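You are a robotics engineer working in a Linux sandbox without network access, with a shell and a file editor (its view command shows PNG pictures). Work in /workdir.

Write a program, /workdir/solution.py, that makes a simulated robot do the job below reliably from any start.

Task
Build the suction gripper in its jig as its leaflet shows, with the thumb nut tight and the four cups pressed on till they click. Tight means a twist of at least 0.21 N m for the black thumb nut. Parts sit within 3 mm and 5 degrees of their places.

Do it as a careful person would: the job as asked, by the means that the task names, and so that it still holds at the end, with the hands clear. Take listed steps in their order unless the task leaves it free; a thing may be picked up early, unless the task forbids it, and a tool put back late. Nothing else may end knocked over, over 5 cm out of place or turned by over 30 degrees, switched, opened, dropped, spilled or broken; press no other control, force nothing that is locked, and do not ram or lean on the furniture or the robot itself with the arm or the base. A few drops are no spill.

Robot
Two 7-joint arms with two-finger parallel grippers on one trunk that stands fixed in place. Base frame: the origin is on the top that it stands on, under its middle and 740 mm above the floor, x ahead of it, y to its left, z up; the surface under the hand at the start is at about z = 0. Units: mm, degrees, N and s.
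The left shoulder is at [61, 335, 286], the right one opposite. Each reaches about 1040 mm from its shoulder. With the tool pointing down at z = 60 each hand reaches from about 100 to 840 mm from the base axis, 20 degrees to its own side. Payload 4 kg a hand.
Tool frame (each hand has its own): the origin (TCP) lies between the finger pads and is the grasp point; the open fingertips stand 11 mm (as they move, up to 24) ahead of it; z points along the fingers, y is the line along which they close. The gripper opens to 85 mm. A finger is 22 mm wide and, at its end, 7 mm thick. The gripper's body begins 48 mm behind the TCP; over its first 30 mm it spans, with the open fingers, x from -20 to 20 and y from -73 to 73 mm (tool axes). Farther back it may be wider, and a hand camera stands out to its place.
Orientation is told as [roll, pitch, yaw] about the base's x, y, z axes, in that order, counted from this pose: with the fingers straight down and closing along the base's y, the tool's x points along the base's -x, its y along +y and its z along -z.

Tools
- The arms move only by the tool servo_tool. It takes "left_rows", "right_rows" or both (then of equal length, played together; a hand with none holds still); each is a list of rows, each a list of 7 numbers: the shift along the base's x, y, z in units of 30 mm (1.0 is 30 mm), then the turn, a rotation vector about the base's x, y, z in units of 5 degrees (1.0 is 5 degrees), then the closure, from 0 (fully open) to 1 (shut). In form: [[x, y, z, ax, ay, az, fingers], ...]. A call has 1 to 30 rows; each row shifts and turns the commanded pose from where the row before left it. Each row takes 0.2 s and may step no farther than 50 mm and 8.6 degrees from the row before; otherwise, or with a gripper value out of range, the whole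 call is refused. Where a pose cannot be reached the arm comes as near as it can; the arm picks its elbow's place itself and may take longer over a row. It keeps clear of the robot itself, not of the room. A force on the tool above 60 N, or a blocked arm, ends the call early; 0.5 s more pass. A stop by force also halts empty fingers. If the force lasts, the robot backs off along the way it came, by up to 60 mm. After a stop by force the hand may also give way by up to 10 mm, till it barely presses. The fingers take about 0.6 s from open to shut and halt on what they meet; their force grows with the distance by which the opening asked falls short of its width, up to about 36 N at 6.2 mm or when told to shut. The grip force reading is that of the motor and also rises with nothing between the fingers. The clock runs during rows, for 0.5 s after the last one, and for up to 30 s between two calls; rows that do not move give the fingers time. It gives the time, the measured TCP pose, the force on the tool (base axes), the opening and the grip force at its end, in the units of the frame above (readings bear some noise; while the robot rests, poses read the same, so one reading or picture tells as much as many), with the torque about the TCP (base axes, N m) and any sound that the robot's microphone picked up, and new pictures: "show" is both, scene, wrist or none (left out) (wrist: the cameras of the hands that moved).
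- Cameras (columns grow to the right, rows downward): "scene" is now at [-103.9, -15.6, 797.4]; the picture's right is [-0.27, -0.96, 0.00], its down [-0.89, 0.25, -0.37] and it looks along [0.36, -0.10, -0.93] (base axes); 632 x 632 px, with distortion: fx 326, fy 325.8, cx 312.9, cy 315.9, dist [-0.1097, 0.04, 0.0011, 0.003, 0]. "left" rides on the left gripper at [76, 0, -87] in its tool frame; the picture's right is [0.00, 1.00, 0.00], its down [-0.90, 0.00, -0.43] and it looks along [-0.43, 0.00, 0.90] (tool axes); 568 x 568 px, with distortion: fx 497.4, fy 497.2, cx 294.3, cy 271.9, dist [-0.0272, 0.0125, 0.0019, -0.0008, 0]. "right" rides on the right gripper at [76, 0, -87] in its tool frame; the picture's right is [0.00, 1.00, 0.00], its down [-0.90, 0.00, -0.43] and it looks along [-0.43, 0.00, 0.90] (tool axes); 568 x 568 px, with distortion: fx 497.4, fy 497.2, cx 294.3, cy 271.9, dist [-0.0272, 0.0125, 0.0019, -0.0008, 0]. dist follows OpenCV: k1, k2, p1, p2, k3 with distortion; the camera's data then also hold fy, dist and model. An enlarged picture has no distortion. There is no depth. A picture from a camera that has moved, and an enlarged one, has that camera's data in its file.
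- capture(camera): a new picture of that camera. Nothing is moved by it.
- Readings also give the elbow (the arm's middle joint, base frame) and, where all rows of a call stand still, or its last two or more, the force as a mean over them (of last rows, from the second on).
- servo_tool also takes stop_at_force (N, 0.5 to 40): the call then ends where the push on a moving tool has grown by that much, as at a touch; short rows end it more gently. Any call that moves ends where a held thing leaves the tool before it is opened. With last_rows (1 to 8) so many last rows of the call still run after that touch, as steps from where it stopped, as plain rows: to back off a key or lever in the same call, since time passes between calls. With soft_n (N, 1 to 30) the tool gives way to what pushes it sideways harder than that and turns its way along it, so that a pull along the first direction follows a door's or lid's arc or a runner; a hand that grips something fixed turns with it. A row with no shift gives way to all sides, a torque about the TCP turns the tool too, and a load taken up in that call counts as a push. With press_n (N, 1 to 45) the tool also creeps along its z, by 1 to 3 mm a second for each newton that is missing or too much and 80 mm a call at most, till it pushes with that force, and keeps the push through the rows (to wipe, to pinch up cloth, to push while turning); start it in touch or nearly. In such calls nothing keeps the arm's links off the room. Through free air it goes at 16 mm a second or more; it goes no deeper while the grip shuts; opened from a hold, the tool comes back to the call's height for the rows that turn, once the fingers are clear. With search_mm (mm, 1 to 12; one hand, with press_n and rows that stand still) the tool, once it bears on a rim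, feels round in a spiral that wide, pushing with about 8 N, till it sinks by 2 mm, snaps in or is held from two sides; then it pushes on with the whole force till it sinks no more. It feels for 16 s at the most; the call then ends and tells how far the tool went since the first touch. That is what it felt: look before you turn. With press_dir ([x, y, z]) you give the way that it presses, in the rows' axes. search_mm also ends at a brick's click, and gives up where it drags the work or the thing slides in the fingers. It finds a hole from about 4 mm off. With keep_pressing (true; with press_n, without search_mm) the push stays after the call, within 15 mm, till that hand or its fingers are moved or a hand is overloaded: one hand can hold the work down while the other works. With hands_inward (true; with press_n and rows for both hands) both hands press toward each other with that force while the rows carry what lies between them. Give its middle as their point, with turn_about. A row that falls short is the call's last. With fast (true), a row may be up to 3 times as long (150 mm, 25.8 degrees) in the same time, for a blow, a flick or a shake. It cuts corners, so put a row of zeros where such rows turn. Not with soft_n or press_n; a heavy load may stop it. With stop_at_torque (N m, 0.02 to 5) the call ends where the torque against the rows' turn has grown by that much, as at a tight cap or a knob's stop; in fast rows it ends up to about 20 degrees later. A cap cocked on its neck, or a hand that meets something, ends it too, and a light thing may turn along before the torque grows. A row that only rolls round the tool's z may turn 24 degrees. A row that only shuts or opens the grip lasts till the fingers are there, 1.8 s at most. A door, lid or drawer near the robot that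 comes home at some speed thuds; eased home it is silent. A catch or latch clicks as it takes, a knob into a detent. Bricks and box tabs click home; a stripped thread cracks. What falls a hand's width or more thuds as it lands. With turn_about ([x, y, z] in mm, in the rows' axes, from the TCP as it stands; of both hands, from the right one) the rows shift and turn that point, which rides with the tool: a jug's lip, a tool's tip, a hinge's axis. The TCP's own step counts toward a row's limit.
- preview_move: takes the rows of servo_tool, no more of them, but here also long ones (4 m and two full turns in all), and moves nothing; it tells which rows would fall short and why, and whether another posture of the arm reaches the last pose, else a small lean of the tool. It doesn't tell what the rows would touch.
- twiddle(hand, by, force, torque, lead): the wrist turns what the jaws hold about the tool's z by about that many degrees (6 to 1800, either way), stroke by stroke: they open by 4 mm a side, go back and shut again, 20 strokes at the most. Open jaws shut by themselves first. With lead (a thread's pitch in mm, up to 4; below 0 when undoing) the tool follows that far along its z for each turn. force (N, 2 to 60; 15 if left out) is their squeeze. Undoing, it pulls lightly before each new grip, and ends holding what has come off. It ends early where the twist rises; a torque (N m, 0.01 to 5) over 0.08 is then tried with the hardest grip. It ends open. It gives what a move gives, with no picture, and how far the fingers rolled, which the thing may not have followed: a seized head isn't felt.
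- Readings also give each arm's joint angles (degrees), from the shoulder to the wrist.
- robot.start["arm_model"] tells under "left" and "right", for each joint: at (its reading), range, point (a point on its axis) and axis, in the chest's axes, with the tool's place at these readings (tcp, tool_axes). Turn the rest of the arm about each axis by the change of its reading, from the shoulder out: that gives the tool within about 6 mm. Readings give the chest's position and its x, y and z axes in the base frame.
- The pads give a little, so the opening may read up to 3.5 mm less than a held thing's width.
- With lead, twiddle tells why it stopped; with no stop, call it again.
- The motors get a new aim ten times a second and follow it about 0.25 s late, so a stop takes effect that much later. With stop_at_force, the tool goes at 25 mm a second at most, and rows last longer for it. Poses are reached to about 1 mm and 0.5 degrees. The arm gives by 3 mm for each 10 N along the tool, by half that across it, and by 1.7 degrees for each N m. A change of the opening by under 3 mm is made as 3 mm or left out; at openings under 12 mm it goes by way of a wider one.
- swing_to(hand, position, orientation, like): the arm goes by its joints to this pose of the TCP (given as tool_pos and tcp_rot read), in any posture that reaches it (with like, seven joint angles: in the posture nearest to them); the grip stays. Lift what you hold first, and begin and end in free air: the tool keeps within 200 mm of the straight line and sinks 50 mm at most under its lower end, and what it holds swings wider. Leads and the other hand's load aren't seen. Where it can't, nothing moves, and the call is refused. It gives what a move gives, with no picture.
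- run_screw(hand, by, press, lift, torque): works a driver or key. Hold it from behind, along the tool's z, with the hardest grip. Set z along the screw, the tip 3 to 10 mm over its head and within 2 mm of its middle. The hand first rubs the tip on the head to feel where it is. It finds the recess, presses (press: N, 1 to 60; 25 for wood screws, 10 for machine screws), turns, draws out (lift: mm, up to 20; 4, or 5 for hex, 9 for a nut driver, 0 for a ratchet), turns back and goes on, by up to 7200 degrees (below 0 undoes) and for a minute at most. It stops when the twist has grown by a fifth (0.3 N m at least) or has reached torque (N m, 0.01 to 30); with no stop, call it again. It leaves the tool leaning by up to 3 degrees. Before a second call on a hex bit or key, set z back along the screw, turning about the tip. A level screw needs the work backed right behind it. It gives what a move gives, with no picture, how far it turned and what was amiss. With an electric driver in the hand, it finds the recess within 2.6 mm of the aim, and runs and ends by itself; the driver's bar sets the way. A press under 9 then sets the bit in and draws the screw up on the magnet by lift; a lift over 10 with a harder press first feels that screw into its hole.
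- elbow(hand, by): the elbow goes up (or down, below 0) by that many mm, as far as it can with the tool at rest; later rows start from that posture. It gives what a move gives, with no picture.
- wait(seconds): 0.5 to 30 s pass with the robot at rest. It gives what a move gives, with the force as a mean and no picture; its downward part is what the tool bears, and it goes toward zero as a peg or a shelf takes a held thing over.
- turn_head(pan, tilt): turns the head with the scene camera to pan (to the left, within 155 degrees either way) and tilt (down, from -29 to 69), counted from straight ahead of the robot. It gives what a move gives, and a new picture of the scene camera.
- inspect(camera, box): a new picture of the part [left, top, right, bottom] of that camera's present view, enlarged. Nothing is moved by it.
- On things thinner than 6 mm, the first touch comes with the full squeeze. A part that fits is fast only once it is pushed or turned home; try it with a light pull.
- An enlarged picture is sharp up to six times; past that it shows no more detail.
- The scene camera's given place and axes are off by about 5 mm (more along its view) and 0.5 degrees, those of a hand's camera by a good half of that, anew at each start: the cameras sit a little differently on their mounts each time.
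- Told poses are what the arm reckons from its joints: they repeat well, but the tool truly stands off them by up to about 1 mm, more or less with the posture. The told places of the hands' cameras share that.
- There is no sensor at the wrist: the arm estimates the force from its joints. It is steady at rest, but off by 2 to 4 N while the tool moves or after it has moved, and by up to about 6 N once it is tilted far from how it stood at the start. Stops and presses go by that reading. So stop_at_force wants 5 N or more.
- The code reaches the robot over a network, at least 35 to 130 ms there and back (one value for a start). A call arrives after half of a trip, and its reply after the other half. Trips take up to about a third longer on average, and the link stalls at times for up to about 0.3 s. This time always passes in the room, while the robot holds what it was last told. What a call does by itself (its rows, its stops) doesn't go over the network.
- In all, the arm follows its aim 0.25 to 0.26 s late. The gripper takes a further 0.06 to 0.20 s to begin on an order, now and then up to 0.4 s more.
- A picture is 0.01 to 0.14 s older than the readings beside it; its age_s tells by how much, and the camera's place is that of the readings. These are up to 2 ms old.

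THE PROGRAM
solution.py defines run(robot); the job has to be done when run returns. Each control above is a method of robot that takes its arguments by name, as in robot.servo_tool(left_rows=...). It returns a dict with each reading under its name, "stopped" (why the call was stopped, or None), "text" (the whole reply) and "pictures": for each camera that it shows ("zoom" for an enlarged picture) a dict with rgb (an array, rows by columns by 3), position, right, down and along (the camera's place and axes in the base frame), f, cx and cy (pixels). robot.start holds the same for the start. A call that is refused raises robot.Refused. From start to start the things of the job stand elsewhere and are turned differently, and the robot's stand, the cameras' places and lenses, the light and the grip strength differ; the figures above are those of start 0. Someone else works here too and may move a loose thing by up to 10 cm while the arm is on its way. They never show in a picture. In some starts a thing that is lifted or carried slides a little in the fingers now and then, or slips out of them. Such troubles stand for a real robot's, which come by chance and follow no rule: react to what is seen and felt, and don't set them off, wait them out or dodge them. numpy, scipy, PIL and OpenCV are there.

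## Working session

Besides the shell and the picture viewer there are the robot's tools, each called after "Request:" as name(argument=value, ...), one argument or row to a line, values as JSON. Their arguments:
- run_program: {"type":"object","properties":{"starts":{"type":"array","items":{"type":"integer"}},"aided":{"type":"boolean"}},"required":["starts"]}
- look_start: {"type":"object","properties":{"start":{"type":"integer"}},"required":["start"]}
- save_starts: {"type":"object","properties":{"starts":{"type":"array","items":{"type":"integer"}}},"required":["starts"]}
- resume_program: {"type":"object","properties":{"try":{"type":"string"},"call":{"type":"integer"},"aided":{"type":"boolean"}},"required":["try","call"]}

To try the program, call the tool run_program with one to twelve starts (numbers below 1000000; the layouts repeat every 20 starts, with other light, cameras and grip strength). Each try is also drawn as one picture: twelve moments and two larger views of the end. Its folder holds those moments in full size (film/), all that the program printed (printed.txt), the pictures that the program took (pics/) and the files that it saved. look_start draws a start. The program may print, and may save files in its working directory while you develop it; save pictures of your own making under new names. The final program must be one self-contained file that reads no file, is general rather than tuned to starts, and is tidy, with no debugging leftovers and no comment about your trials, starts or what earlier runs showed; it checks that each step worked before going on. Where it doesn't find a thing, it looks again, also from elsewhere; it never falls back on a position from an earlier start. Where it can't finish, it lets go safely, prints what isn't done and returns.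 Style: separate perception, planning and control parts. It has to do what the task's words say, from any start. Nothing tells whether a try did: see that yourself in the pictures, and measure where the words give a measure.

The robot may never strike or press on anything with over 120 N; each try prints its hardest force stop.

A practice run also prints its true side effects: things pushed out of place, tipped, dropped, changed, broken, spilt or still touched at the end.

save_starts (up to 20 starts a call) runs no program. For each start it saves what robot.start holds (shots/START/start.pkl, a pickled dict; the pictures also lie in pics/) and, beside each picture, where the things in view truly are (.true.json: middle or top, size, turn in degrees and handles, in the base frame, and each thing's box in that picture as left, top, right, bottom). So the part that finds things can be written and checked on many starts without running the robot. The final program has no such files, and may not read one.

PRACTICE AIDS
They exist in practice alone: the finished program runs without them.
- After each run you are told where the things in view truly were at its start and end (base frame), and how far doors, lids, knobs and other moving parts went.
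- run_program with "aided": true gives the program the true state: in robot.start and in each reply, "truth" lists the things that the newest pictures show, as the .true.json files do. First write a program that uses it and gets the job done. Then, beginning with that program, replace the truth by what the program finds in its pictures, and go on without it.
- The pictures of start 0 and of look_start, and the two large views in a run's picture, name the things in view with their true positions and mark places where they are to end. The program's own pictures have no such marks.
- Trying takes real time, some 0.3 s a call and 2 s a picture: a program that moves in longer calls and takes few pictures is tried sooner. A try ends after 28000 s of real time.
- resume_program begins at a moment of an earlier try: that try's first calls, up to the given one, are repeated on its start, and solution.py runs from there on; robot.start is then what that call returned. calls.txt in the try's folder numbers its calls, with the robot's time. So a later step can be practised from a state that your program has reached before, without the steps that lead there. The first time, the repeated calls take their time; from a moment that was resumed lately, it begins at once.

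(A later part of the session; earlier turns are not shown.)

```bash
cd /workdir && cat src/30_plan.py
```

```text
# =============================================================================
# Planning
# =============================================================================

@dataclass(frozen=True, eq=False)
class Grip:
    """Where the pads meet a part: at the frame's origin, closing along its y."""
    frame: np.ndarray
    width: float
    face: np.ndarray        # points of the part, 1 mm apart, that a pad can bear on
    cost: float


def grip_at(frame, width, across, heights, cost=0.0):
    """A grip on a face that spans these ranges of the frame's x and z."""
    face = grid(np.arange(across[0], across[1] + 0.5), [0.0], np.arange(heights[0], heights[1] + 0.5))
    return Grip(frame, width, apply(frame, face), cost + width / 10)


def all_round(width, height, heights):
    return [grip_at(flat(0, 0, yaw, height), width, (0, 0), np.subtract(heights, height))
            for yaw in range(0, 360, 15)]


def along_bar(*distances):
    """Grips beside a bar's notch: across its width, and across its thickness for one on its side."""
    grips = []
    for distance, end, yaw in product(distances, (1, -1), (0, 180)):
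        cost = (distance - distances[0]) / 2
        grips.append(grip_at(flat(end * distance, 0, yaw, 10.5), 22.0, (-10, 10), (-10, 3), cost))
        grips.append(grip_at(flat(end * distance, 0, yaw, 7.0) @ turn(x=90), 14.0, (-10, 10), (-10, 10), cost))
    return grips


GRIPS = {
    HUB: [grip_at(flat(0, 0, yaw, 18.0), width, (-20, 20), (-17, 4))
          for width, yaw in ((42, 0), (42, 180), (56, 90), (56, 270))],
    HOLDER: all_round(20.0, 19.0, (1, 21)) + all_round(20.0, 13.0, (1, 21))[::12],
    LONG_ARM: along_bar(41.0, 55.0, 68.0),
    SHORT_ARM: along_bar(36.0, 52.0),
    DISC: all_round(34.0, 10.5, (1, 8)),
    NUT: all_round(28.0, 12.0, (5, 13)),
    CUP: all_round(32.0, 18.0, (13, 29)),
}


@dataclass(frozen=True, eq=False)
class Step:
    """A part's place in the jig."""
    kind: Kind
    seat: np.ndarray
    entry: float            # how far above its seat it first meets anything
    rest: float = 0.0       # and how far above it a light push leaves it

    @property
    def is_fastened(self):
        return self.kind in (NUT, CUP)

    def covers(self, other):
        shape, (x, y, z) = self.kind.shape, (inv(self.seat) @ other.seat)[:3, 3]
        return z < 0 and abs(x) < shape.high[0] and abs(y) < shape.high[1]


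STEPS = ([Step(HUB, flat(0, 0, 0, 10), 7.0)]
         + [Step(HOLDER, flat(x, y, 0, 10), 8.0) for x, y in RING_PLACES]
         + [Step(LONG_ARM, flat(0, 0, 0, 32), 39.0), Step(SHORT_ARM, flat(0, 0, 90, 32), 36.0),
            Step(DISC, flat(0, 0, 0, 46), 25.0), Step(NUT, flat(0, 0, 0, 55), 16.0, 7.5)]
         + [Step(CUP, flat(x, y, 0, 46), 10.0, 2.0) for x, y in RING_PLACES])

OPEN_BY = (18.0, 9.0)   # the opening beyond a part's width on the way down to it, roomy and tight
RELEASE_BY = 10.0       # and on the way up from it
PITCHES = range(-60, 41, 10)    # of the tool at a grasp
PAD_OFFSETS = ((0.0, 0.0), (0.0, 3.0), (6.0, 0.0), (-6.0, 0.0))     # aside and up
BITE = 8.0              # how far the fingertips go past a grip's point
FLOOR_GAP = 2.5         # under the fingertips
LOOK_HEIGHT = 90.0      # above a grasp, for the first look
VIEW_DISTANCE = 150.0   # of the TCP from a place that it examines
CARRY_HEIGHT = 88.0     # of a carried part's underside
HOVER_GAP = 6.0         # above a part's entry, for the last look
LEAST_CLEARANCE = 1.5
EASY_GRASP = 62.0       # a grasp that costs more is a last resort


@dataclass
class Route:
    poses: list
    postures: list = None   # the joint angles at each pose, if the arm is to go by its joints


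class Reach:
    """One arm's kinematics, near enough to plan with."""

    UPPER_ARM, FOREARM, HAND = 420.8, 314.4, 309.5
    NEAREST, FARTHEST = 262.0, 712.0    # of the wrist from the shoulder
    MOST_BEND, MOST_ROLL = 106.0, 148.0  # of the last two joints
    ARM_RANGE = ((-175, -126, -175, 5), (175, 126, 175, 142))

    def __init__(self, shoulder):
        self.shoulder = np.array(shoulder, float)
        self.side = side = 1 if shoulder[1] > 0 else -1
        self.senses = np.array([-side, 1, side, 1, side, 1, side])

    def to_wrist(self, tool):
        return tool[:3, 3] - self.HAND * tool[:3, 2] - self.shoulder

    def bearing(self, tool):
        x, y, _ = self.to_wrist(tool)
        return math.degrees(math.atan2(y, x))

    def roll(self, tool):
        """The angle of the last joint for a tool that is about upright."""
        return wrap(180 + self.side * (self.bearing(tool) - heading(tool)))

    def upright_at(self, place, roll):
        """The upright tool pose at a place with the last joint at this angle, or as near as is easy."""
        return tool_pose(place, self.bearing(tool_pose(place)) + self.side * (180 - np.clip(roll, -135, 135)))

    def in_the_aisle(self, y, height, roll):
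        """An upright pose between the robot's stands and the leaflets, where the hand can turn freely."""
        return self.upright_at((300.0, np.clip(y, self.shoulder[1] - 580, self.shoulder[1] + 580), height), roll)

    def tool_at(self, posture):
        a, b, c, d, e, f, g = posture * self.senses
        return (flat(*self.shoulder[:2], a, self.shoulder[2]) @ turn(y=b) @ flat(0, 0, c, self.UPPER_ARM)
                @ turn(y=d) @ flat(0, 0, e, self.FOREARM) @ turn(y=f) @ flat(0, 0, g + 180, self.HAND))

    def posture(self, tool):
        """The joint angles for a pose, with the elbow up and the forearm twisted least."""
        (x, y, z), upper, fore = self.to_wrist(tool), self.UPPER_ARM, self.FOREARM
        elbow = math.acos(min(max((x * x + y * y + z * z - upper ** 2 - fore ** 2) / (2 * upper * fore), -1), 1))
        lift = math.atan2(math.hypot(x, y), z) - math.atan2(fore * math.sin(elbow), upper + fore * math.cos(elbow))
        bearing, lift, elbow = np.degrees([math.atan2(y, x), lift, elbow])
        hand = turn(y=-lift - elbow) @ turn(z=-bearing) @ tool
        swivel = wrap(math.degrees(math.atan2(hand[1, 2], hand[0, 2])), 180)
        hand = turn(z=-swivel) @ hand
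        bend, roll = np.degrees(np.arctan2([hand[0, 2], -hand[1, 0]], [hand[2, 2], -hand[1, 1]]))
        return np.array([bearing, lift, 0.0, elbow, swivel, bend, roll]) * self.senses

    def strain(self, *tools):
        """The cost of the worst of the poses: 0 for an easy one, infinite out of reach."""
        worst = 0.0
        for tool in tools:
            stretch, (swivel, bend, roll) = norm(self.to_wrist(tool)), np.abs(self.posture(tool)[4:])
            if not self.NEAREST < stretch < self.FARTHEST or bend > self.MOST_BEND or roll > self.MOST_ROLL:
                return math.inf
            worst = max(worst, max(roll - 110, 0) / 8 + max(300 - stretch, stretch - 670, 0) / 8
                        + max(20 - bend, 0) / 4 + (swivel / 35) ** 2)
        return worst

    def glide(self, start, goal, start_roll=None, lag=1.0):
        """Poses between two about upright ones that keep off the shoulder and the last joint's stop.

        With a lag over 1 the tool turns late on the way, under 1 early.
        """
        rolls = [self.roll(start), self.roll(goal)]
        if start_roll is not None:
            rolls[0] = start_roll + wrap(rolls[0] - start_roll)
        yaws = [self.bearing(tool) + self.side * (180 - roll) for tool, roll in zip((start, goal), rolls)]
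        leans = [rotation_vector(turn(z=-yaw) @ tool @ TOOL_DOWN) for tool, yaw in zip((start, goal), yaws)]
        count = int(max(norm(goal[:3, 3] - start[:3, 3]) / 40,
                        math.hypot(yaws[1] - yaws[0], norm(leans[1] - leans[0])) / 7.5)) + 1
        poses = []
        for done in np.arange(1, count) / count:
            turned = done ** lag if lag >= 1 else 1 - (1 - done) ** (1 / lag)
            tool = (shift(*(start[:3, 3] + done * (goal[:3, 3] - start[:3, 3])))
                    @ turn(z=yaws[0] + turned * (yaws[1] - yaws[0]))
                    @ turn(*(leans[0] + turned * (leans[1] - leans[0]))) @ TOOL_DOWN)
            poses.append(self.off_the_shoulder(tool))
        return poses + [goal]

    def off_the_shoulder(self, tool):
        wrist = self.to_wrist(tool)
        wanted = math.sqrt(max(self.NEAREST ** 2 - wrist[2] ** 2, 0.0))
        return shift(*(wrist[:2] * max(wanted / norm(wrist[:2]) - 1, 0.0))) @ tool

    def swing(self, start, posture, goals, bow=0.0):
        """The route through the goals on which the wrist's joints turn evenly and the TCP bows upward."""
        route = Route([], [])
        for goal in goals:
            change = self.posture(goal) - posture
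            count = int(np.abs(change / (15, 15, 15, 15, 20, 15, 30)).max()) + 1
            for done in np.arange(1, count) / count:
                place = start[:3, 3] + done * (goal[:3, 3] - start[:3, 3]) + bow * math.sin(math.pi * done) * UP
                route.postures.append(self.brought_to(place, posture + done * change))
                route.poses.append(self.tool_at(route.postures[-1]))
            start, posture = goal, posture + change
            route.poses.append(start)
            route.postures.append(posture)
        return route

    def brought_to(self, place, posture):
        """The nearest posture with the same wrist angles that has the TCP at a place."""
        def miss(arm):
            return np.r_[self.tool_at(np.r_[arm, posture[4:]])[:3, 3] - place, (arm - posture[:4]) * (1, 1, 3, 1)]

        arm = least_squares(miss, np.clip(posture[:4], *self.ARM_RANGE), bounds=self.ARM_RANGE).x
        return np.r_[arm, posture[4:]]


def column_points(x, y, radius, height):
    return np.vstack([ring_points(x, y, z, radius, 10.0)[:, :3] for z in np.arange(0, height, 10.0)])


BODY_CORNERS = np.vstack([grid(*box.T) for box in hand_boxes(20.0)[:3]])


def body_height(tool):
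    """How far the gripper's body and its camera are above the bench."""
    return apply(tool, BODY_CORNERS)[:, 2].min()


class Room:
    """Points on everything that a hand and its load have to keep clear of."""

    def __init__(self, clouds):
        self.points = np.vstack(clouds)
        self.tree = cKDTree(self.points)

    def hand_clearance(self, tool, opening):
        near = self.points[self.tree.query_ball_point(apply(tool, (0, 0, -150)), 230.0)]
        inside = apply(inv(tool), near)
        gaps = [norm(np.maximum(low - inside, 0) + np.maximum(inside - high, 0), axis=1).min(initial=50.0)
                for low, high in hand_boxes(opening)]
        return min(*gaps, body_height(tool))

    def load_clearance(self, thing):
        return float(min(self.tree.query(thing.skin, distance_upper_bound=50.0)[0].min(), 50.0))

    def route_clearance(self, poses, opening, load=None):
        """The least gap on a route, under 0 the more it touches; load is a thing in the tool's frame."""
        gaps = [self.hand_clearance(tool, opening) for tool in poses]
        if load is not None:
            gaps += [min(self.load_clearance(thing), thing.bottom) for thing in map(load.moved, poses)]
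        return min(gaps) - 2.0 * sum(gap <= 0 for gap in gaps)


class Bench:
    """What is known of where things are, and of the steps that are done."""

    def __init__(self, shoulders):
        self.stands = [column_points(x, y, 68.0, 340.0) for x, y, _ in shoulders]
        self.stands.append(column_points(0.0, 0.0, 50.0, 340.0))
        self.clutter = np.zeros((0, 3))
        self.unseen = np.zeros((0, 3))      # places, 10 mm apart, that the head doesn't see
        self.jig = None
        self.loose, self.done = [], []
        self.lost = []      # parts that have gone from where they were last known to be
        self.failed = []    # the kind, hand and grasp of each move that went wrong

    def at_seat(self, step):
        return Thing(step.kind, self.jig.pose @ step.seat)

    @property
    def seated(self):
        return [self.at_seat(step) for step in self.done]

    @property
    def known(self):
        return [self.jig] + self.seated + self.loose

    @property
    def to_do(self):
        return [step for step in STEPS if step not in self.done]

    @property
    def unsecured(self):
        """The steps that are done, but whose parts could still be knocked out."""
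        return [step for step in self.done
                if not step.is_fastened and not any(other.covers(step) for other in self.done)]

    def out_of_place(self, steps, views):
        """Those of the steps whose parts the views don't show in their seats."""
        return [step for step in steps if not is_in_place(
            views, self.at_seat(step), [self.jig] + [self.at_seat(other) for other in self.done if other is not step])]

    def wanted(self):
        """How many parts of each kind are still to go in, the easiest to tell first."""
        kinds = [step.kind for step in self.to_do]
        return {kind: kinds.count(kind) for kind in (CUP, HOLDER, LONG_ARM, SHORT_ARM, NUT, HUB, DISC)}

    def has_loose(self, kind):
        return any(thing.kind is kind for thing in self.loose)

    def lacks(self, kind):
        return sum(thing.kind is kind for thing in self.loose) < self.wanted()[kind]

    def lose(self, thing):
        self.loose = [other for other in self.loose if other is not thing]
        self.lost.append(thing)

    def add(self, thing):
        """Notes a part that was found; one that is about upright on the bench is so exactly."""
        if thing is not None:
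            thing = squared(thing)
            if tilt(thing.pose) < 6 and thing.bottom < 3 and not self.is_over_jig(thing.skin):
                thing.pose = flat(*thing.pose[:2, 3], heading(thing.pose))
            self.loose.append(thing)
            self.lost = [other for other in self.lost if self.lacks(other.kind)]

    def leads(self, kind, news, spots):
        """Places to look for a part: where one has turned up or was lost, patches of its colour, the jig."""
        places = news + [thing.middle * (1, 1, 0) + 15 * UP for thing in self.lost[::-1] if thing.kind is kind]
        if len(places) > len(news):
            spots = sorted(spots, key=lambda spot: norm(spot - places[len(news)]))[:4]
            spots += list(apply(self.jig.pose, [(45, 0, 20), (-45, 0, 20), (0, 0, 60)]))
            places += sorted(spots, key=lambda spot: norm(spot - places[len(news)]))
        return [place for index, place in enumerate(places)
                if index < len(news) or all(norm(place - other) > 35 for other in places[:index])]

    def lost_at(self, kind, place):
        return [thing for thing in self.lost if thing.kind is kind and norm((thing.middle - place)[:2]) < 20]

    def on_its_pin(self, step):
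        """The loose part, if there is one, that sits on the stud or pin to which a step fastens it."""
        for thing in self.loose:
            miss = thing.middle - self.at_seat(step).middle
            if thing.kind is step.kind and tilt(thing.pose) < 10 and norm(miss[:2]) < 3 and miss[2] < step.rest + 3:
                return thing
        return None

    def is_over_jig(self, points):
        return np.all(np.abs(apply(inv(self.jig.pose), points)[..., :2]) < JIG.shape.high[:2], -1).any()

    def to_move(self, kind):
        """The loose parts in the order to take them: those on the jig, those of a kind, their neighbours."""
        strays = sorted((thing for thing in self.loose if self.is_over_jig(thing.skin)), key=lambda t: -t.bottom)
        alike = sorted((thing for thing in best_first(self.loose) if thing.kind is kind), key=turns_to_upright)
        needed = list(dict.fromkeys(strays + alike))
        gaps = {thing: Room([other.skin for other in needed]).load_clearance(thing)
                for thing in self.loose if needed and thing not in needed}
        return needed + sorted((thing for thing in gaps if gaps[thing] < 45), key=gaps.get)

    def doubt(self, kind, hand, grasp):
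        """The cost of a grasp for being like those that went wrong."""
        changes = [inv(grasp) @ tool for other, its_hand, tool in self.failed if (other, its_hand) == (kind, hand)]
        return sum(18.0 if norm(change[:3, 3]) < 25 and np.trace(change) > 3.85 else 3.0 for change in changes)

    def room(self, but=None):
        return Room([thing.skin for thing in self.known if thing is not but] + self.stands + [self.clutter])

    def over_jig(self, reach, roll, height=190.0):
        return reach.upright_at(self.jig.pose[:3, 3] + height * UP, roll)

    def routes(self, reach, start, posture, goal):
        """Ways to a pose, the most direct first; a hand that leans or is turned over goes by its joints."""
        height, roll = max(160.0, start[2, 3], goal[2, 3]), posture[6]
        ends = (start, roll), (goal, reach.posture(goal)[6])
        detours = [[reach.in_the_aisle(tool[1, 3], height, angle) for tool, angle in ends],
                   [self.over_jig(reach, angle, height) for _, angle in ends]]
        if max(lean(start), lean(goal)) < 13 and abs(posture[4]) < 70 and posture[5] > 0:
            yield from (Route(reach.glide(start, goal, roll, lag)) for lag in (1.0, 3.0, 1 / 3))
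            yield from (Route(reach.glide(start, a, roll) + reach.glide(a, b) + reach.glide(b, goal))
                        for a, b in detours)
        yield from (reach.swing(start, posture, [goal], bow) for bow in (30.0, 100.0))
        yield from (reach.swing(start, posture, [*detour, goal], 30.0) for detour in detours)

    def route(self, reach, start, posture, goal, opening, load=None):
        """The first roomy way to a pose, else the roomiest, and its least gap."""
        room, best = self.room(), None
        enough = min(room.route_clearance([start, goal], opening, load) - 1, 15.0)
        for route in self.routes(reach, start, posture, goal):
            gap = room.route_clearance(route.poses, opening, load)
            if best is None or gap > best[1] + 1:
                best = route, gap
            if gap > enough:
                break
        return best

    def free_spots(self, room):
        """Places on the bench round the jig that are well apart, roomiest first."""
        places = grid(np.arange(160.0, 440.0, 15.0), self.jig.pose[1, 3] + span(255.0, 15.0), [8.0])
        gaps, spots = room.tree.query(places)[0], []
        for index in np.argsort(-gaps):
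            if gaps[index] > 35 and all(norm(places[index] - spot) > 40 for spot in spots):
                spots.append(places[index])
        return spots[:20]

    def sweep(self, kind, stagger):
        """Places that cover the bench, first those that the head doesn't see and near a lost part or the jig."""
        places = grid(np.arange(90.0, 560.0, 130.0), self.jig.pose[1, 3] + span(520.0, 130.0), [15.0])
        places[:, :2] += stagger
        near = [thing.middle for thing in self.lost if thing.kind is kind] or [self.jig.middle]

        def remoteness(place):
            unseen = np.count_nonzero(np.abs(self.unseen - place).max(1) < 65)
            return min(norm(place - other) for other in near) - 30 * math.sqrt(unseen)

        return sorted(filter(on_bench, places), key=remoteness)


def crowding(clearance):
    """The cost of a small gap."""
    return math.inf if clearance < LEAST_CLEARANCE else max(14.0 - clearance, 0.0) ** 2 / 5


def cheapest_first(options, further_cost, limit=math.inf):
    """The items of (cost, item) pairs under a limit, by their whole cost; its dear part is reckoned late."""
    queue = [(cost, True, index) for index, (cost, _) in enumerate(options)]
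    heapq.heapify(queue)
    while queue and queue[0][0] < limit:
        cost, is_partial, index = heapq.heappop(queue)
        if is_partial:
            heapq.heappush(queue, (cost + further_cost(options[index][1]), False, index))
        else:
            yield options[index][1]


def viewpoints(place, reach, room):
    """Up to three tool poses from which a hand's camera sees a place from different sides."""
    options, chosen = [], []
    for yaw, pitch in product(range(0, 360, 20), (0, -20, 15)):
        tool = tool_pose(place, yaw, pitch) @ shift(z=-VIEW_DISTANCE)
        cost = reach.strain(tool) + abs(pitch) / 5
        if cost < math.inf and room.hand_clearance(tool, 85.0) > 20:
            options.append((cost, tool, apply(tool, HAND_CAMERA)))
    for _ in options[:3]:
        chosen.append(min(options, key=lambda option: option[0] - min(
            [norm(option[2] - other[2]) for other in chosen], default=0.0) / 8))
    return sorted((tool for _, tool, _ in chosen), key=reach.roll)


def turns_to_upright(thing):
    """How many quarter turns in the fingers a part needs to be upright."""
    if thing.kind in BARS and abs(thing.pose[2, 1]) > 0.7:
        return 2
    quarters = round(tilt(thing.pose) / 90)
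    return quarters % 2 if thing.kind is DISC else quarters


def squared(thing):
    """The same part, with a pose whose y axis is level if it is round, and right side up if it is the disc."""
    pose = thing.pose
    if thing.kind is DISC and pose[2, 2] < 0:
        pose = pose @ shift(z=DISC.shape.high[2]) @ turn(x=180)
    if not thing.kind.yaw_step:
        pose = pose @ turn(z=math.degrees(math.atan2(pose[2, 1], pose[2, 0])))
    return Thing(thing.kind, pose, thing.score)


def rests(kind, grip):
    """The part as it can lie on the bench with a grip's closing line level."""
    things = [Thing(kind, turn(y=angle) @ inv(grip.frame)) for angle in (0, 90, 180, 270)]
    return [thing.moved(shift(*-thing.middle[:2], -thing.bottom)) for thing in things]


def tip_height(tool, width):
    """How far the fingertips are above the bench, also once they have let go of something this wide."""
    spread = width / 2 + 16
    return apply(tool, grid((-11, 11), (-spread, spread), [finger_reach(width)]))[:, 2].min()


def held(thing, grip, pitch, rest=None, aside=0.0, lift=0.0):
    """A part as a grip holds it, in the tool's frame; the tool leans by pitch about its closing line.

    The pads' middles pass the grip's point by aside. The fingertips keep off the floor, also
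    where the part is to rest, and by lift more.
    """
    frame, tip = thing.pose @ grip.frame, finger_reach(grip.width)
    slope = math.degrees(math.asin(np.clip(frame[2, 1], -1, 1)))
    tool = (shift(*frame[:3, 3]) @ turn(z=heading(frame)) @ turn(x=slope) @ turn(y=-pitch) @ TOOL_DOWN
            @ shift(aside, 0.0, BITE - tip))
    load = inv(tool) @ thing.pose
    for lying, extra in ((thing, lift), (rest or thing, 0.0)):
        tool = lying.pose @ inv(load)
        lack = lying.bottom + FLOOR_GAP - tip_height(tool, grip.width)
        load = inv(raised(tool, max(lack, 0.0) + extra)) @ lying.pose
    return Thing(thing.kind, load)


def contact(load, grip):
    """About how many mm of a held part the pads bear on; what lies near their rim counts less."""
    x, _, z = apply(load.pose, grip.face).T
    depth = np.minimum(11 - np.abs(x), 18 - np.abs(z - finger_reach(grip.width) + 18))
    return np.clip(depth / 4, 0, 1).sum()


def look_pose(grasp):
    return raised(grasp, LOOK_HEIGHT)


def carrying(tool, load):
    """The same pose at the height at which a load is carried; a bar's far end may droop."""
    return raised(tool, CARRY_HEIGHT + 20.0 * (load.kind in BARS) - load.moved(tool).bottom)


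def alike_poses(kind, pose):
    """The poses in which a part is the same as in this one."""
    return [pose @ turn(z=yaw) for yaw in range(0, 360, 180 if kind.yaw_step else 15)]


@dataclass
class Plan:
    """How one hand takes a part, and where the part then goes."""
    hand: str
    thing: Thing
    grip: Grip
    load: Thing             # the part in the tool's frame
    opening: float          # on the way down
    rest: Thing             # the part as it is to lie, at the origin
    goal: np.ndarray = None
    step: Step = None       # the step that this does, if the goal is a seat

    @property
    def grasp(self):
        return self.thing.pose @ inv(self.load.pose)


class Planner:
    """Finds ways to move one part, among all else that is on the bench."""

    def __init__(self, bench, reaches, ready_hand, but=None):
        self.bench, self.reaches, self.ready_hand = bench, reaches, ready_hand
        self.room = bench.room(but)
        self.spots = bench.free_spots(self.room)

    def grasps(self, thing, turns, limit):
        """The ways to take a part that let it be set down so many turns from upright, easiest first."""
        options, itself = [], Room([thing.skin])
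        for grip in GRIPS[thing.kind]:
            slope = abs((thing.pose @ grip.frame)[2, 1])
            wanted = [rest for rest in rests(thing.kind, grip) if turns_to_upright(rest) == turns]
            for rest, pitch, (aside, lift) in product(wanted if slope < 0.6 else [], PITCHES, PAD_OFFSETS):
                load = held(thing, grip, pitch, rest, aside, lift)
                grasp, release = thing.pose @ inv(load.pose), rest.pose @ inv(load.pose)
                touch = contact(load, grip)
                if touch < 2.5 or lean(release) > 65:
                    continue
                out_of_sight = thing.kind in BARS and load.middle[0] < 0
                cost = (0.4 * (abs(pitch) + lean(release)) + 30 * slope + 0.7 * abs(aside) + 3 * lift
                        + 3 * max(7 - touch, 0) + grip.cost + crowding(body_height(release))
                        + 50 * out_of_sight)
                for hand, reach in self.reaches.items():
                    effort = (reach.strain(grasp, look_pose(grasp)) + abs(reach.roll(grasp)) / 100
                              + 2.0 * (hand != self.ready_hand) + self.bench.doubt(thing.kind, hand, grasp))
                    options += [(cost + effort + OPEN_BY[0] - margin,
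                                 Plan(hand, thing, grip, load, grip.width + margin, rest)) for margin in OPEN_BY]

        def tightness(plan):
            fits = itself.hand_clearance(plan.grasp, plan.opening) > LEAST_CLEARANCE
            return crowding(self.room.hand_clearance(plan.grasp, plan.opening)) if fits else math.inf

        return cheapest_first(options, tightness, limit)

    def goals(self, plan, poses, on_bench=False):
        """The poses to which a plan's load can be brought, easiest first."""
        reach, load, options = self.reaches[plan.hand], plan.load, []
        for pose in poses:
            tool = pose @ inv(load.pose)
            cost = reach.strain(tool)
            if cost < math.inf:
                cost = max(cost, reach.strain(carrying(tool, load)))
                options.append((cost + abs(reach.roll(tool) - reach.roll(plan.grasp)) / 100, pose))

        def tightness(pose):
            gap = self.room.hand_clearance(pose @ inv(load.pose), plan.grip.width + RELEASE_BY)
            if not on_bench:
                return crowding(gap + 4.0)
            return crowding(gap / 1.5 - 2.0) + crowding(self.room.load_clearance(Thing(load.kind, pose)) / 3 - 1.0)

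        return cheapest_first(options, tightness)

    def seats(self, plan, step):
        return self.goals(plan, alike_poses(step.kind, self.bench.at_seat(step).pose))

    def places(self, plan):
        """The poses on the bench in which a plan's load can be set down."""
        poses = [flat(x, y, yaw) @ plan.rest.pose for x, y, _ in self.spots for yaw in range(0, 360, 20)]
        return self.goals(plan, poses, on_bench=True)

    def seatings(self, thing, step, limit):
        """The ways to bring a part straight to its seat."""
        if thing.kind is step.kind and tilt(thing.pose) < 20:
            for plan in self.grasps(thing, 0, limit):
                if lean(inv(plan.load.pose)) < 25:
                    plan.goal, plan.step = next(self.seats(plan, step), None), step
                    if plan.goal is not None:
                        yield plan

    def shifts(self, thing, turns, limit):
        """The ways to lay a part on a free spot so many turns from upright, such that it can be turned on."""
        for plan in islice(self.grasps(thing, turns, limit), 12):
            for goal in islice(self.places(plan), 12):
                if turns == 0 or self.can_turn(squared(Thing(thing.kind, goal)), turns - 1, limit - 5):
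                    plan.goal = goal
                    yield plan
                    break

    def can_turn(self, thing, turns, limit):
        return any(next(self.places(plan), None) is not None for plan in islice(self.grasps(thing, turns, limit), 3))

    def ways(self, thing, step):
        """Plans for a part, easy ones first and of these the ones that get it farthest.

        That is to its seat, more upright, or just aside.
        """
        thing.pose = squared(thing).pose
        for limit in (EASY_GRASP, math.inf):
            yield from self.seatings(thing, step, limit)
            for turns in range(turns_to_upright(thing) + 1):
                yield from self.shifts(thing, turns, limit)
```

```bash
cd /workdir && cat src/40_arm.py
```

```text
# =============================================================================
# Control
# =============================================================================

class Trouble(Exception):
    """Something went otherwise than planned."""


class Link:
    """The robot with its latest readings; it keeps a click that it hears in mind."""

    def __init__(self, robot):
        self.robot, self.readings, self.heard_click = robot, dict(robot.start), False

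    def call(self, control, **arguments):
        try:
            reply = getattr(self.robot, control)(**arguments)
        except self.robot.Refused as refusal:
            raise Trouble(f"{control} was refused: {refusal}") from refusal
        self.readings.update(reply)
        self.heard_click |= any(sound in str(reply.get("heard")) for sound in ("snap", "click"))
        return reply

    def picture(self, camera, box):
        return self.call("inspect", camera=camera, box=[int(side) for side in box])["pictures"]["zoom"]


def rows_between(start, poses, closure):
    """The rows that lead through the poses."""
    rows = []
    for before, after in zip([start] + poses, poses):
        step, rotation = after[:3, 3] - before[:3, 3], rotation_vector(after @ inv(before))
        count = int(max(norm(step) / 48, norm(rotation) / 8.4)) + 1
        rows += [[*map(float, step / 30 / count), *map(float, rotation / 5 / count), closure]] * count
    return rows


def straight(start, goal, stride):
    """Evenly spaced poses on the line to a goal."""
    step, rotation = goal[:3, 3] - start[:3, 3], rotation_vector(goal @ inv(start))
    count = int(norm(step) / stride) + 1
    poses = [turn(*(rotation * k / count)) @ start for k in range(1, count + 1)]
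    for k, pose in enumerate(poses, 1):
        pose[:3, 3] = start[:3, 3] + step * k / count
    return poses


class Arm:
    """One arm with its gripper and its camera."""

    FULL_OPENING, EMPTY = 85.0, 7.0
    TOUCH = 7.0

    def __init__(self, link, hand):
        self.link, self.hand = link, hand
        joints = link.readings["arm_model"][hand]["point"]
        self.reach = Reach(np.add(link.readings["chest position"], (*joints[0][:2], joints[1][2])))
        self.rest = tool_pose(self.reach.shoulder + (270, self.reach.side * 250, 85), self.reach.side * 90)
        self.picture_size = link.readings["pictures"][hand]["rgb"].shape[1::-1]
        self.closure = 0.0
        self.correction = None
        self.parked = False
        self.holds = False
        self.lose_aim()

    def reading(self, name):
        return self.link.readings[f"{self.hand}_{name}"]

    @property
    def pose(self):
        pose = shift(*self.reading("tool_pos"))
        pose[:3, :3] = Rotation.from_euler("xyz", self.reading("tcp_rot"), degrees=True).as_matrix()
        return pose @ TOOL_DOWN

    @property
    def width(self):
        return self.reading("grip_width")

    @property
    def posture(self):
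        return np.array(self.reading("joint angles"))

    def bulk(self):
        """Bodies that enclose the arm from its foot to its elbow."""
        joints = [self.reach.shoulder * (1, 1, 0), self.reach.shoulder, self.reading("elbow")]
        cube = grid(*[(-80, 80)] * 3)
        return [np.vstack([cube + a, cube + b]) for a, b in zip(joints, joints[1:])]

    def lose_aim(self):
        """Takes the measured pose for the commanded one, after a move that the robot steered."""
        self.aim, self.aim_checks = self.pose, 1

    def check_aim(self):
        """Draws the reckoned commanded pose towards the mean of where the tool comes to rest."""
        self.aim_checks += 1
        share, error = max(1 / self.aim_checks, 0.15), inv(self.aim) @ self.pose
        self.aim = self.aim @ twist(share * np.r_[error[:3, 3], rotation_vector(error)])

    def order(self, control, **arguments):
        """Gives an order that moves the arm, and checks that its load is still there."""
        self.parked = False
        reply = self.link.call(control, **arguments)
        if self.holds and (self.width < self.EMPTY or "left the tool" in (reply["stopped"] or "")):
            self.holds = False
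            self.lose_aim()
            raise Trouble(f"the part has slipped out of the {self.hand} hand")
        return reply

    def play(self, poses, still=0, **options):
        """Goes through the poses and then stands still for some rows; gives the last reply."""
        rows = rows_between(self.aim, poses, self.closure) + [[0.0] * 6 + [self.closure]] * still
        for first in range(0, len(rows), 30):
            reply = self.order("servo_tool", **{f"{self.hand}_rows": rows[first:first + 30]}, **options)
            if reply["stopped"] or "press_n" in options:
                self.lose_aim()
                return reply
        if poses:
            self.aim = poses[-1]
        return reply

    def check_arrival(self, reply, goal):
        miss = inv(self.pose) @ goal
        if reply["stopped"] or norm(miss[:3, 3]) > 5 or norm(rotation_vector(miss)) > 3:
            self.lose_aim()
            raise Trouble(f"the {self.hand} arm didn't get to its aim: {reply['stopped'] or 'it fell short'}")

    def follow(self, poses):
        """Goes through free air and checks that it got there."""
        goal, was_unsure = poses[-1], self.aim_checks == 1
        reply = self.play(poses, still=2)
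        if was_unsure and not reply["stopped"] and 2.5 < norm((self.pose - goal)[:3, 3]) < 15:
            self.lose_aim()
            reply = self.play([goal], still=2)
        self.check_arrival(reply, goal)
        self.check_aim()

    def swing_to(self, tool, posture):
        orientation = Rotation.from_matrix((tool @ TOOL_DOWN)[:3, :3]).as_euler("xyz", degrees=True)
        reply = self.order("swing_to", hand=self.hand, position=tool[:3, 3].tolist(),
                           orientation=orientation.tolist(), like=posture.tolist())
        self.check_arrival(reply, tool)
        self.lose_aim()

    def travel(self, route):
        if route.postures is None:
            self.follow(route.poses)
        else:
            self.play([], still=1)
            for tool, posture in zip(route.poses, route.postures):
                self.swing_to(tool, posture)

    def glide_to(self, goal):
        self.follow(self.reach.glide(self.aim, goal, self.posture[6]))

    def go_straight(self, goal, stride=25.0):
        self.follow(straight(self.aim, goal, stride))

    def feel_down(self, depth, stride=3.0, force=TOUCH):
        """Goes gently down; tells whether a touch stopped it."""
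        start, checks = self.aim, self.aim_checks
        reply = self.play(straight(start, raised(start, -depth), stride), still=1, stop_at_force=force)
        if reply["stopped"] and norm((self.pose - start)[:2, 3]) < 2.5:
            self.aim, self.aim_checks = raised(start, (self.pose - start)[2, 3]), min(checks, 3)
        return bool(reply["stopped"])

    def ease_off(self):
        """Takes back a push that no stop has ended."""
        depth = (self.pose - self.aim)[2, 3]
        if depth > 1.0:
            self.play(straight(self.aim, raised(self.aim, depth), 5.0), still=1)

    def rise_to(self, height):
        """Goes straight up to at least this height, also from a touch."""
        for _ in range(3):
            goal = raised(self.aim, max(height, self.pose[2, 3]) - self.aim[2, 3])
            reply = self.play(straight(self.aim, goal, 15.0), still=2)
            if norm((self.pose - goal)[:3, 3]) > 1.5:
                self.lose_aim()
            if not reply["stopped"]:
                return
        raise Trouble(f"the {self.hand} arm can't rise")

    def feel_round(self):
        """Feels for the opening under a part that bears on a rim, and pushes it in."""
        self.play([], still=5, press_n=15.0, press_dir=[0.0, 0.0, -1.0], search_mm=2.5)

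    def twiddle(self, angle, lead, torque):
        """Turns a nut; tells how far, and whether it was the twist that ended it."""
        reply = self.link.call("twiddle", hand=self.hand, by=angle, lead=lead, torque=torque)
        self.lose_aim()
        self.set_opening(self.width)
        return reply.get("fingers rolled", 0.0), "twist" in (reply["stopped"] or "")

    def set_opening(self, opening):
        """The opening for the rows that follow."""
        self.closure = float(np.clip(1 - opening / self.FULL_OPENING, 0, 1))

    def open_to(self, opening):
        self.holds = False
        self.set_opening(opening)
        self.play([], still=3)

    def shut(self):
        self.open_to(0.0)
        self.holds = self.width > self.EMPTY

    def park(self):
        """Goes from free air to the rest pose, out of the way of the other arm and the head camera."""
        if not self.parked:
            self.glide_to(self.rest)
            if abs(self.posture[2]) > 25:
                self.swing_to(self.rest, self.reach.posture(self.rest))
            self.parked = True

    def look(self):
        """A picture from the hand's camera, with the fingers masked."""
        picture = self.link.picture(self.hand, (0, 0, *self.picture_size))
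        view = View.of(picture, np.eye(4) if self.correction is None else self.correction)
        return view.hiding([grid(*box.T) for box in hand_boxes(self.width)[3:]], self.pose)
```

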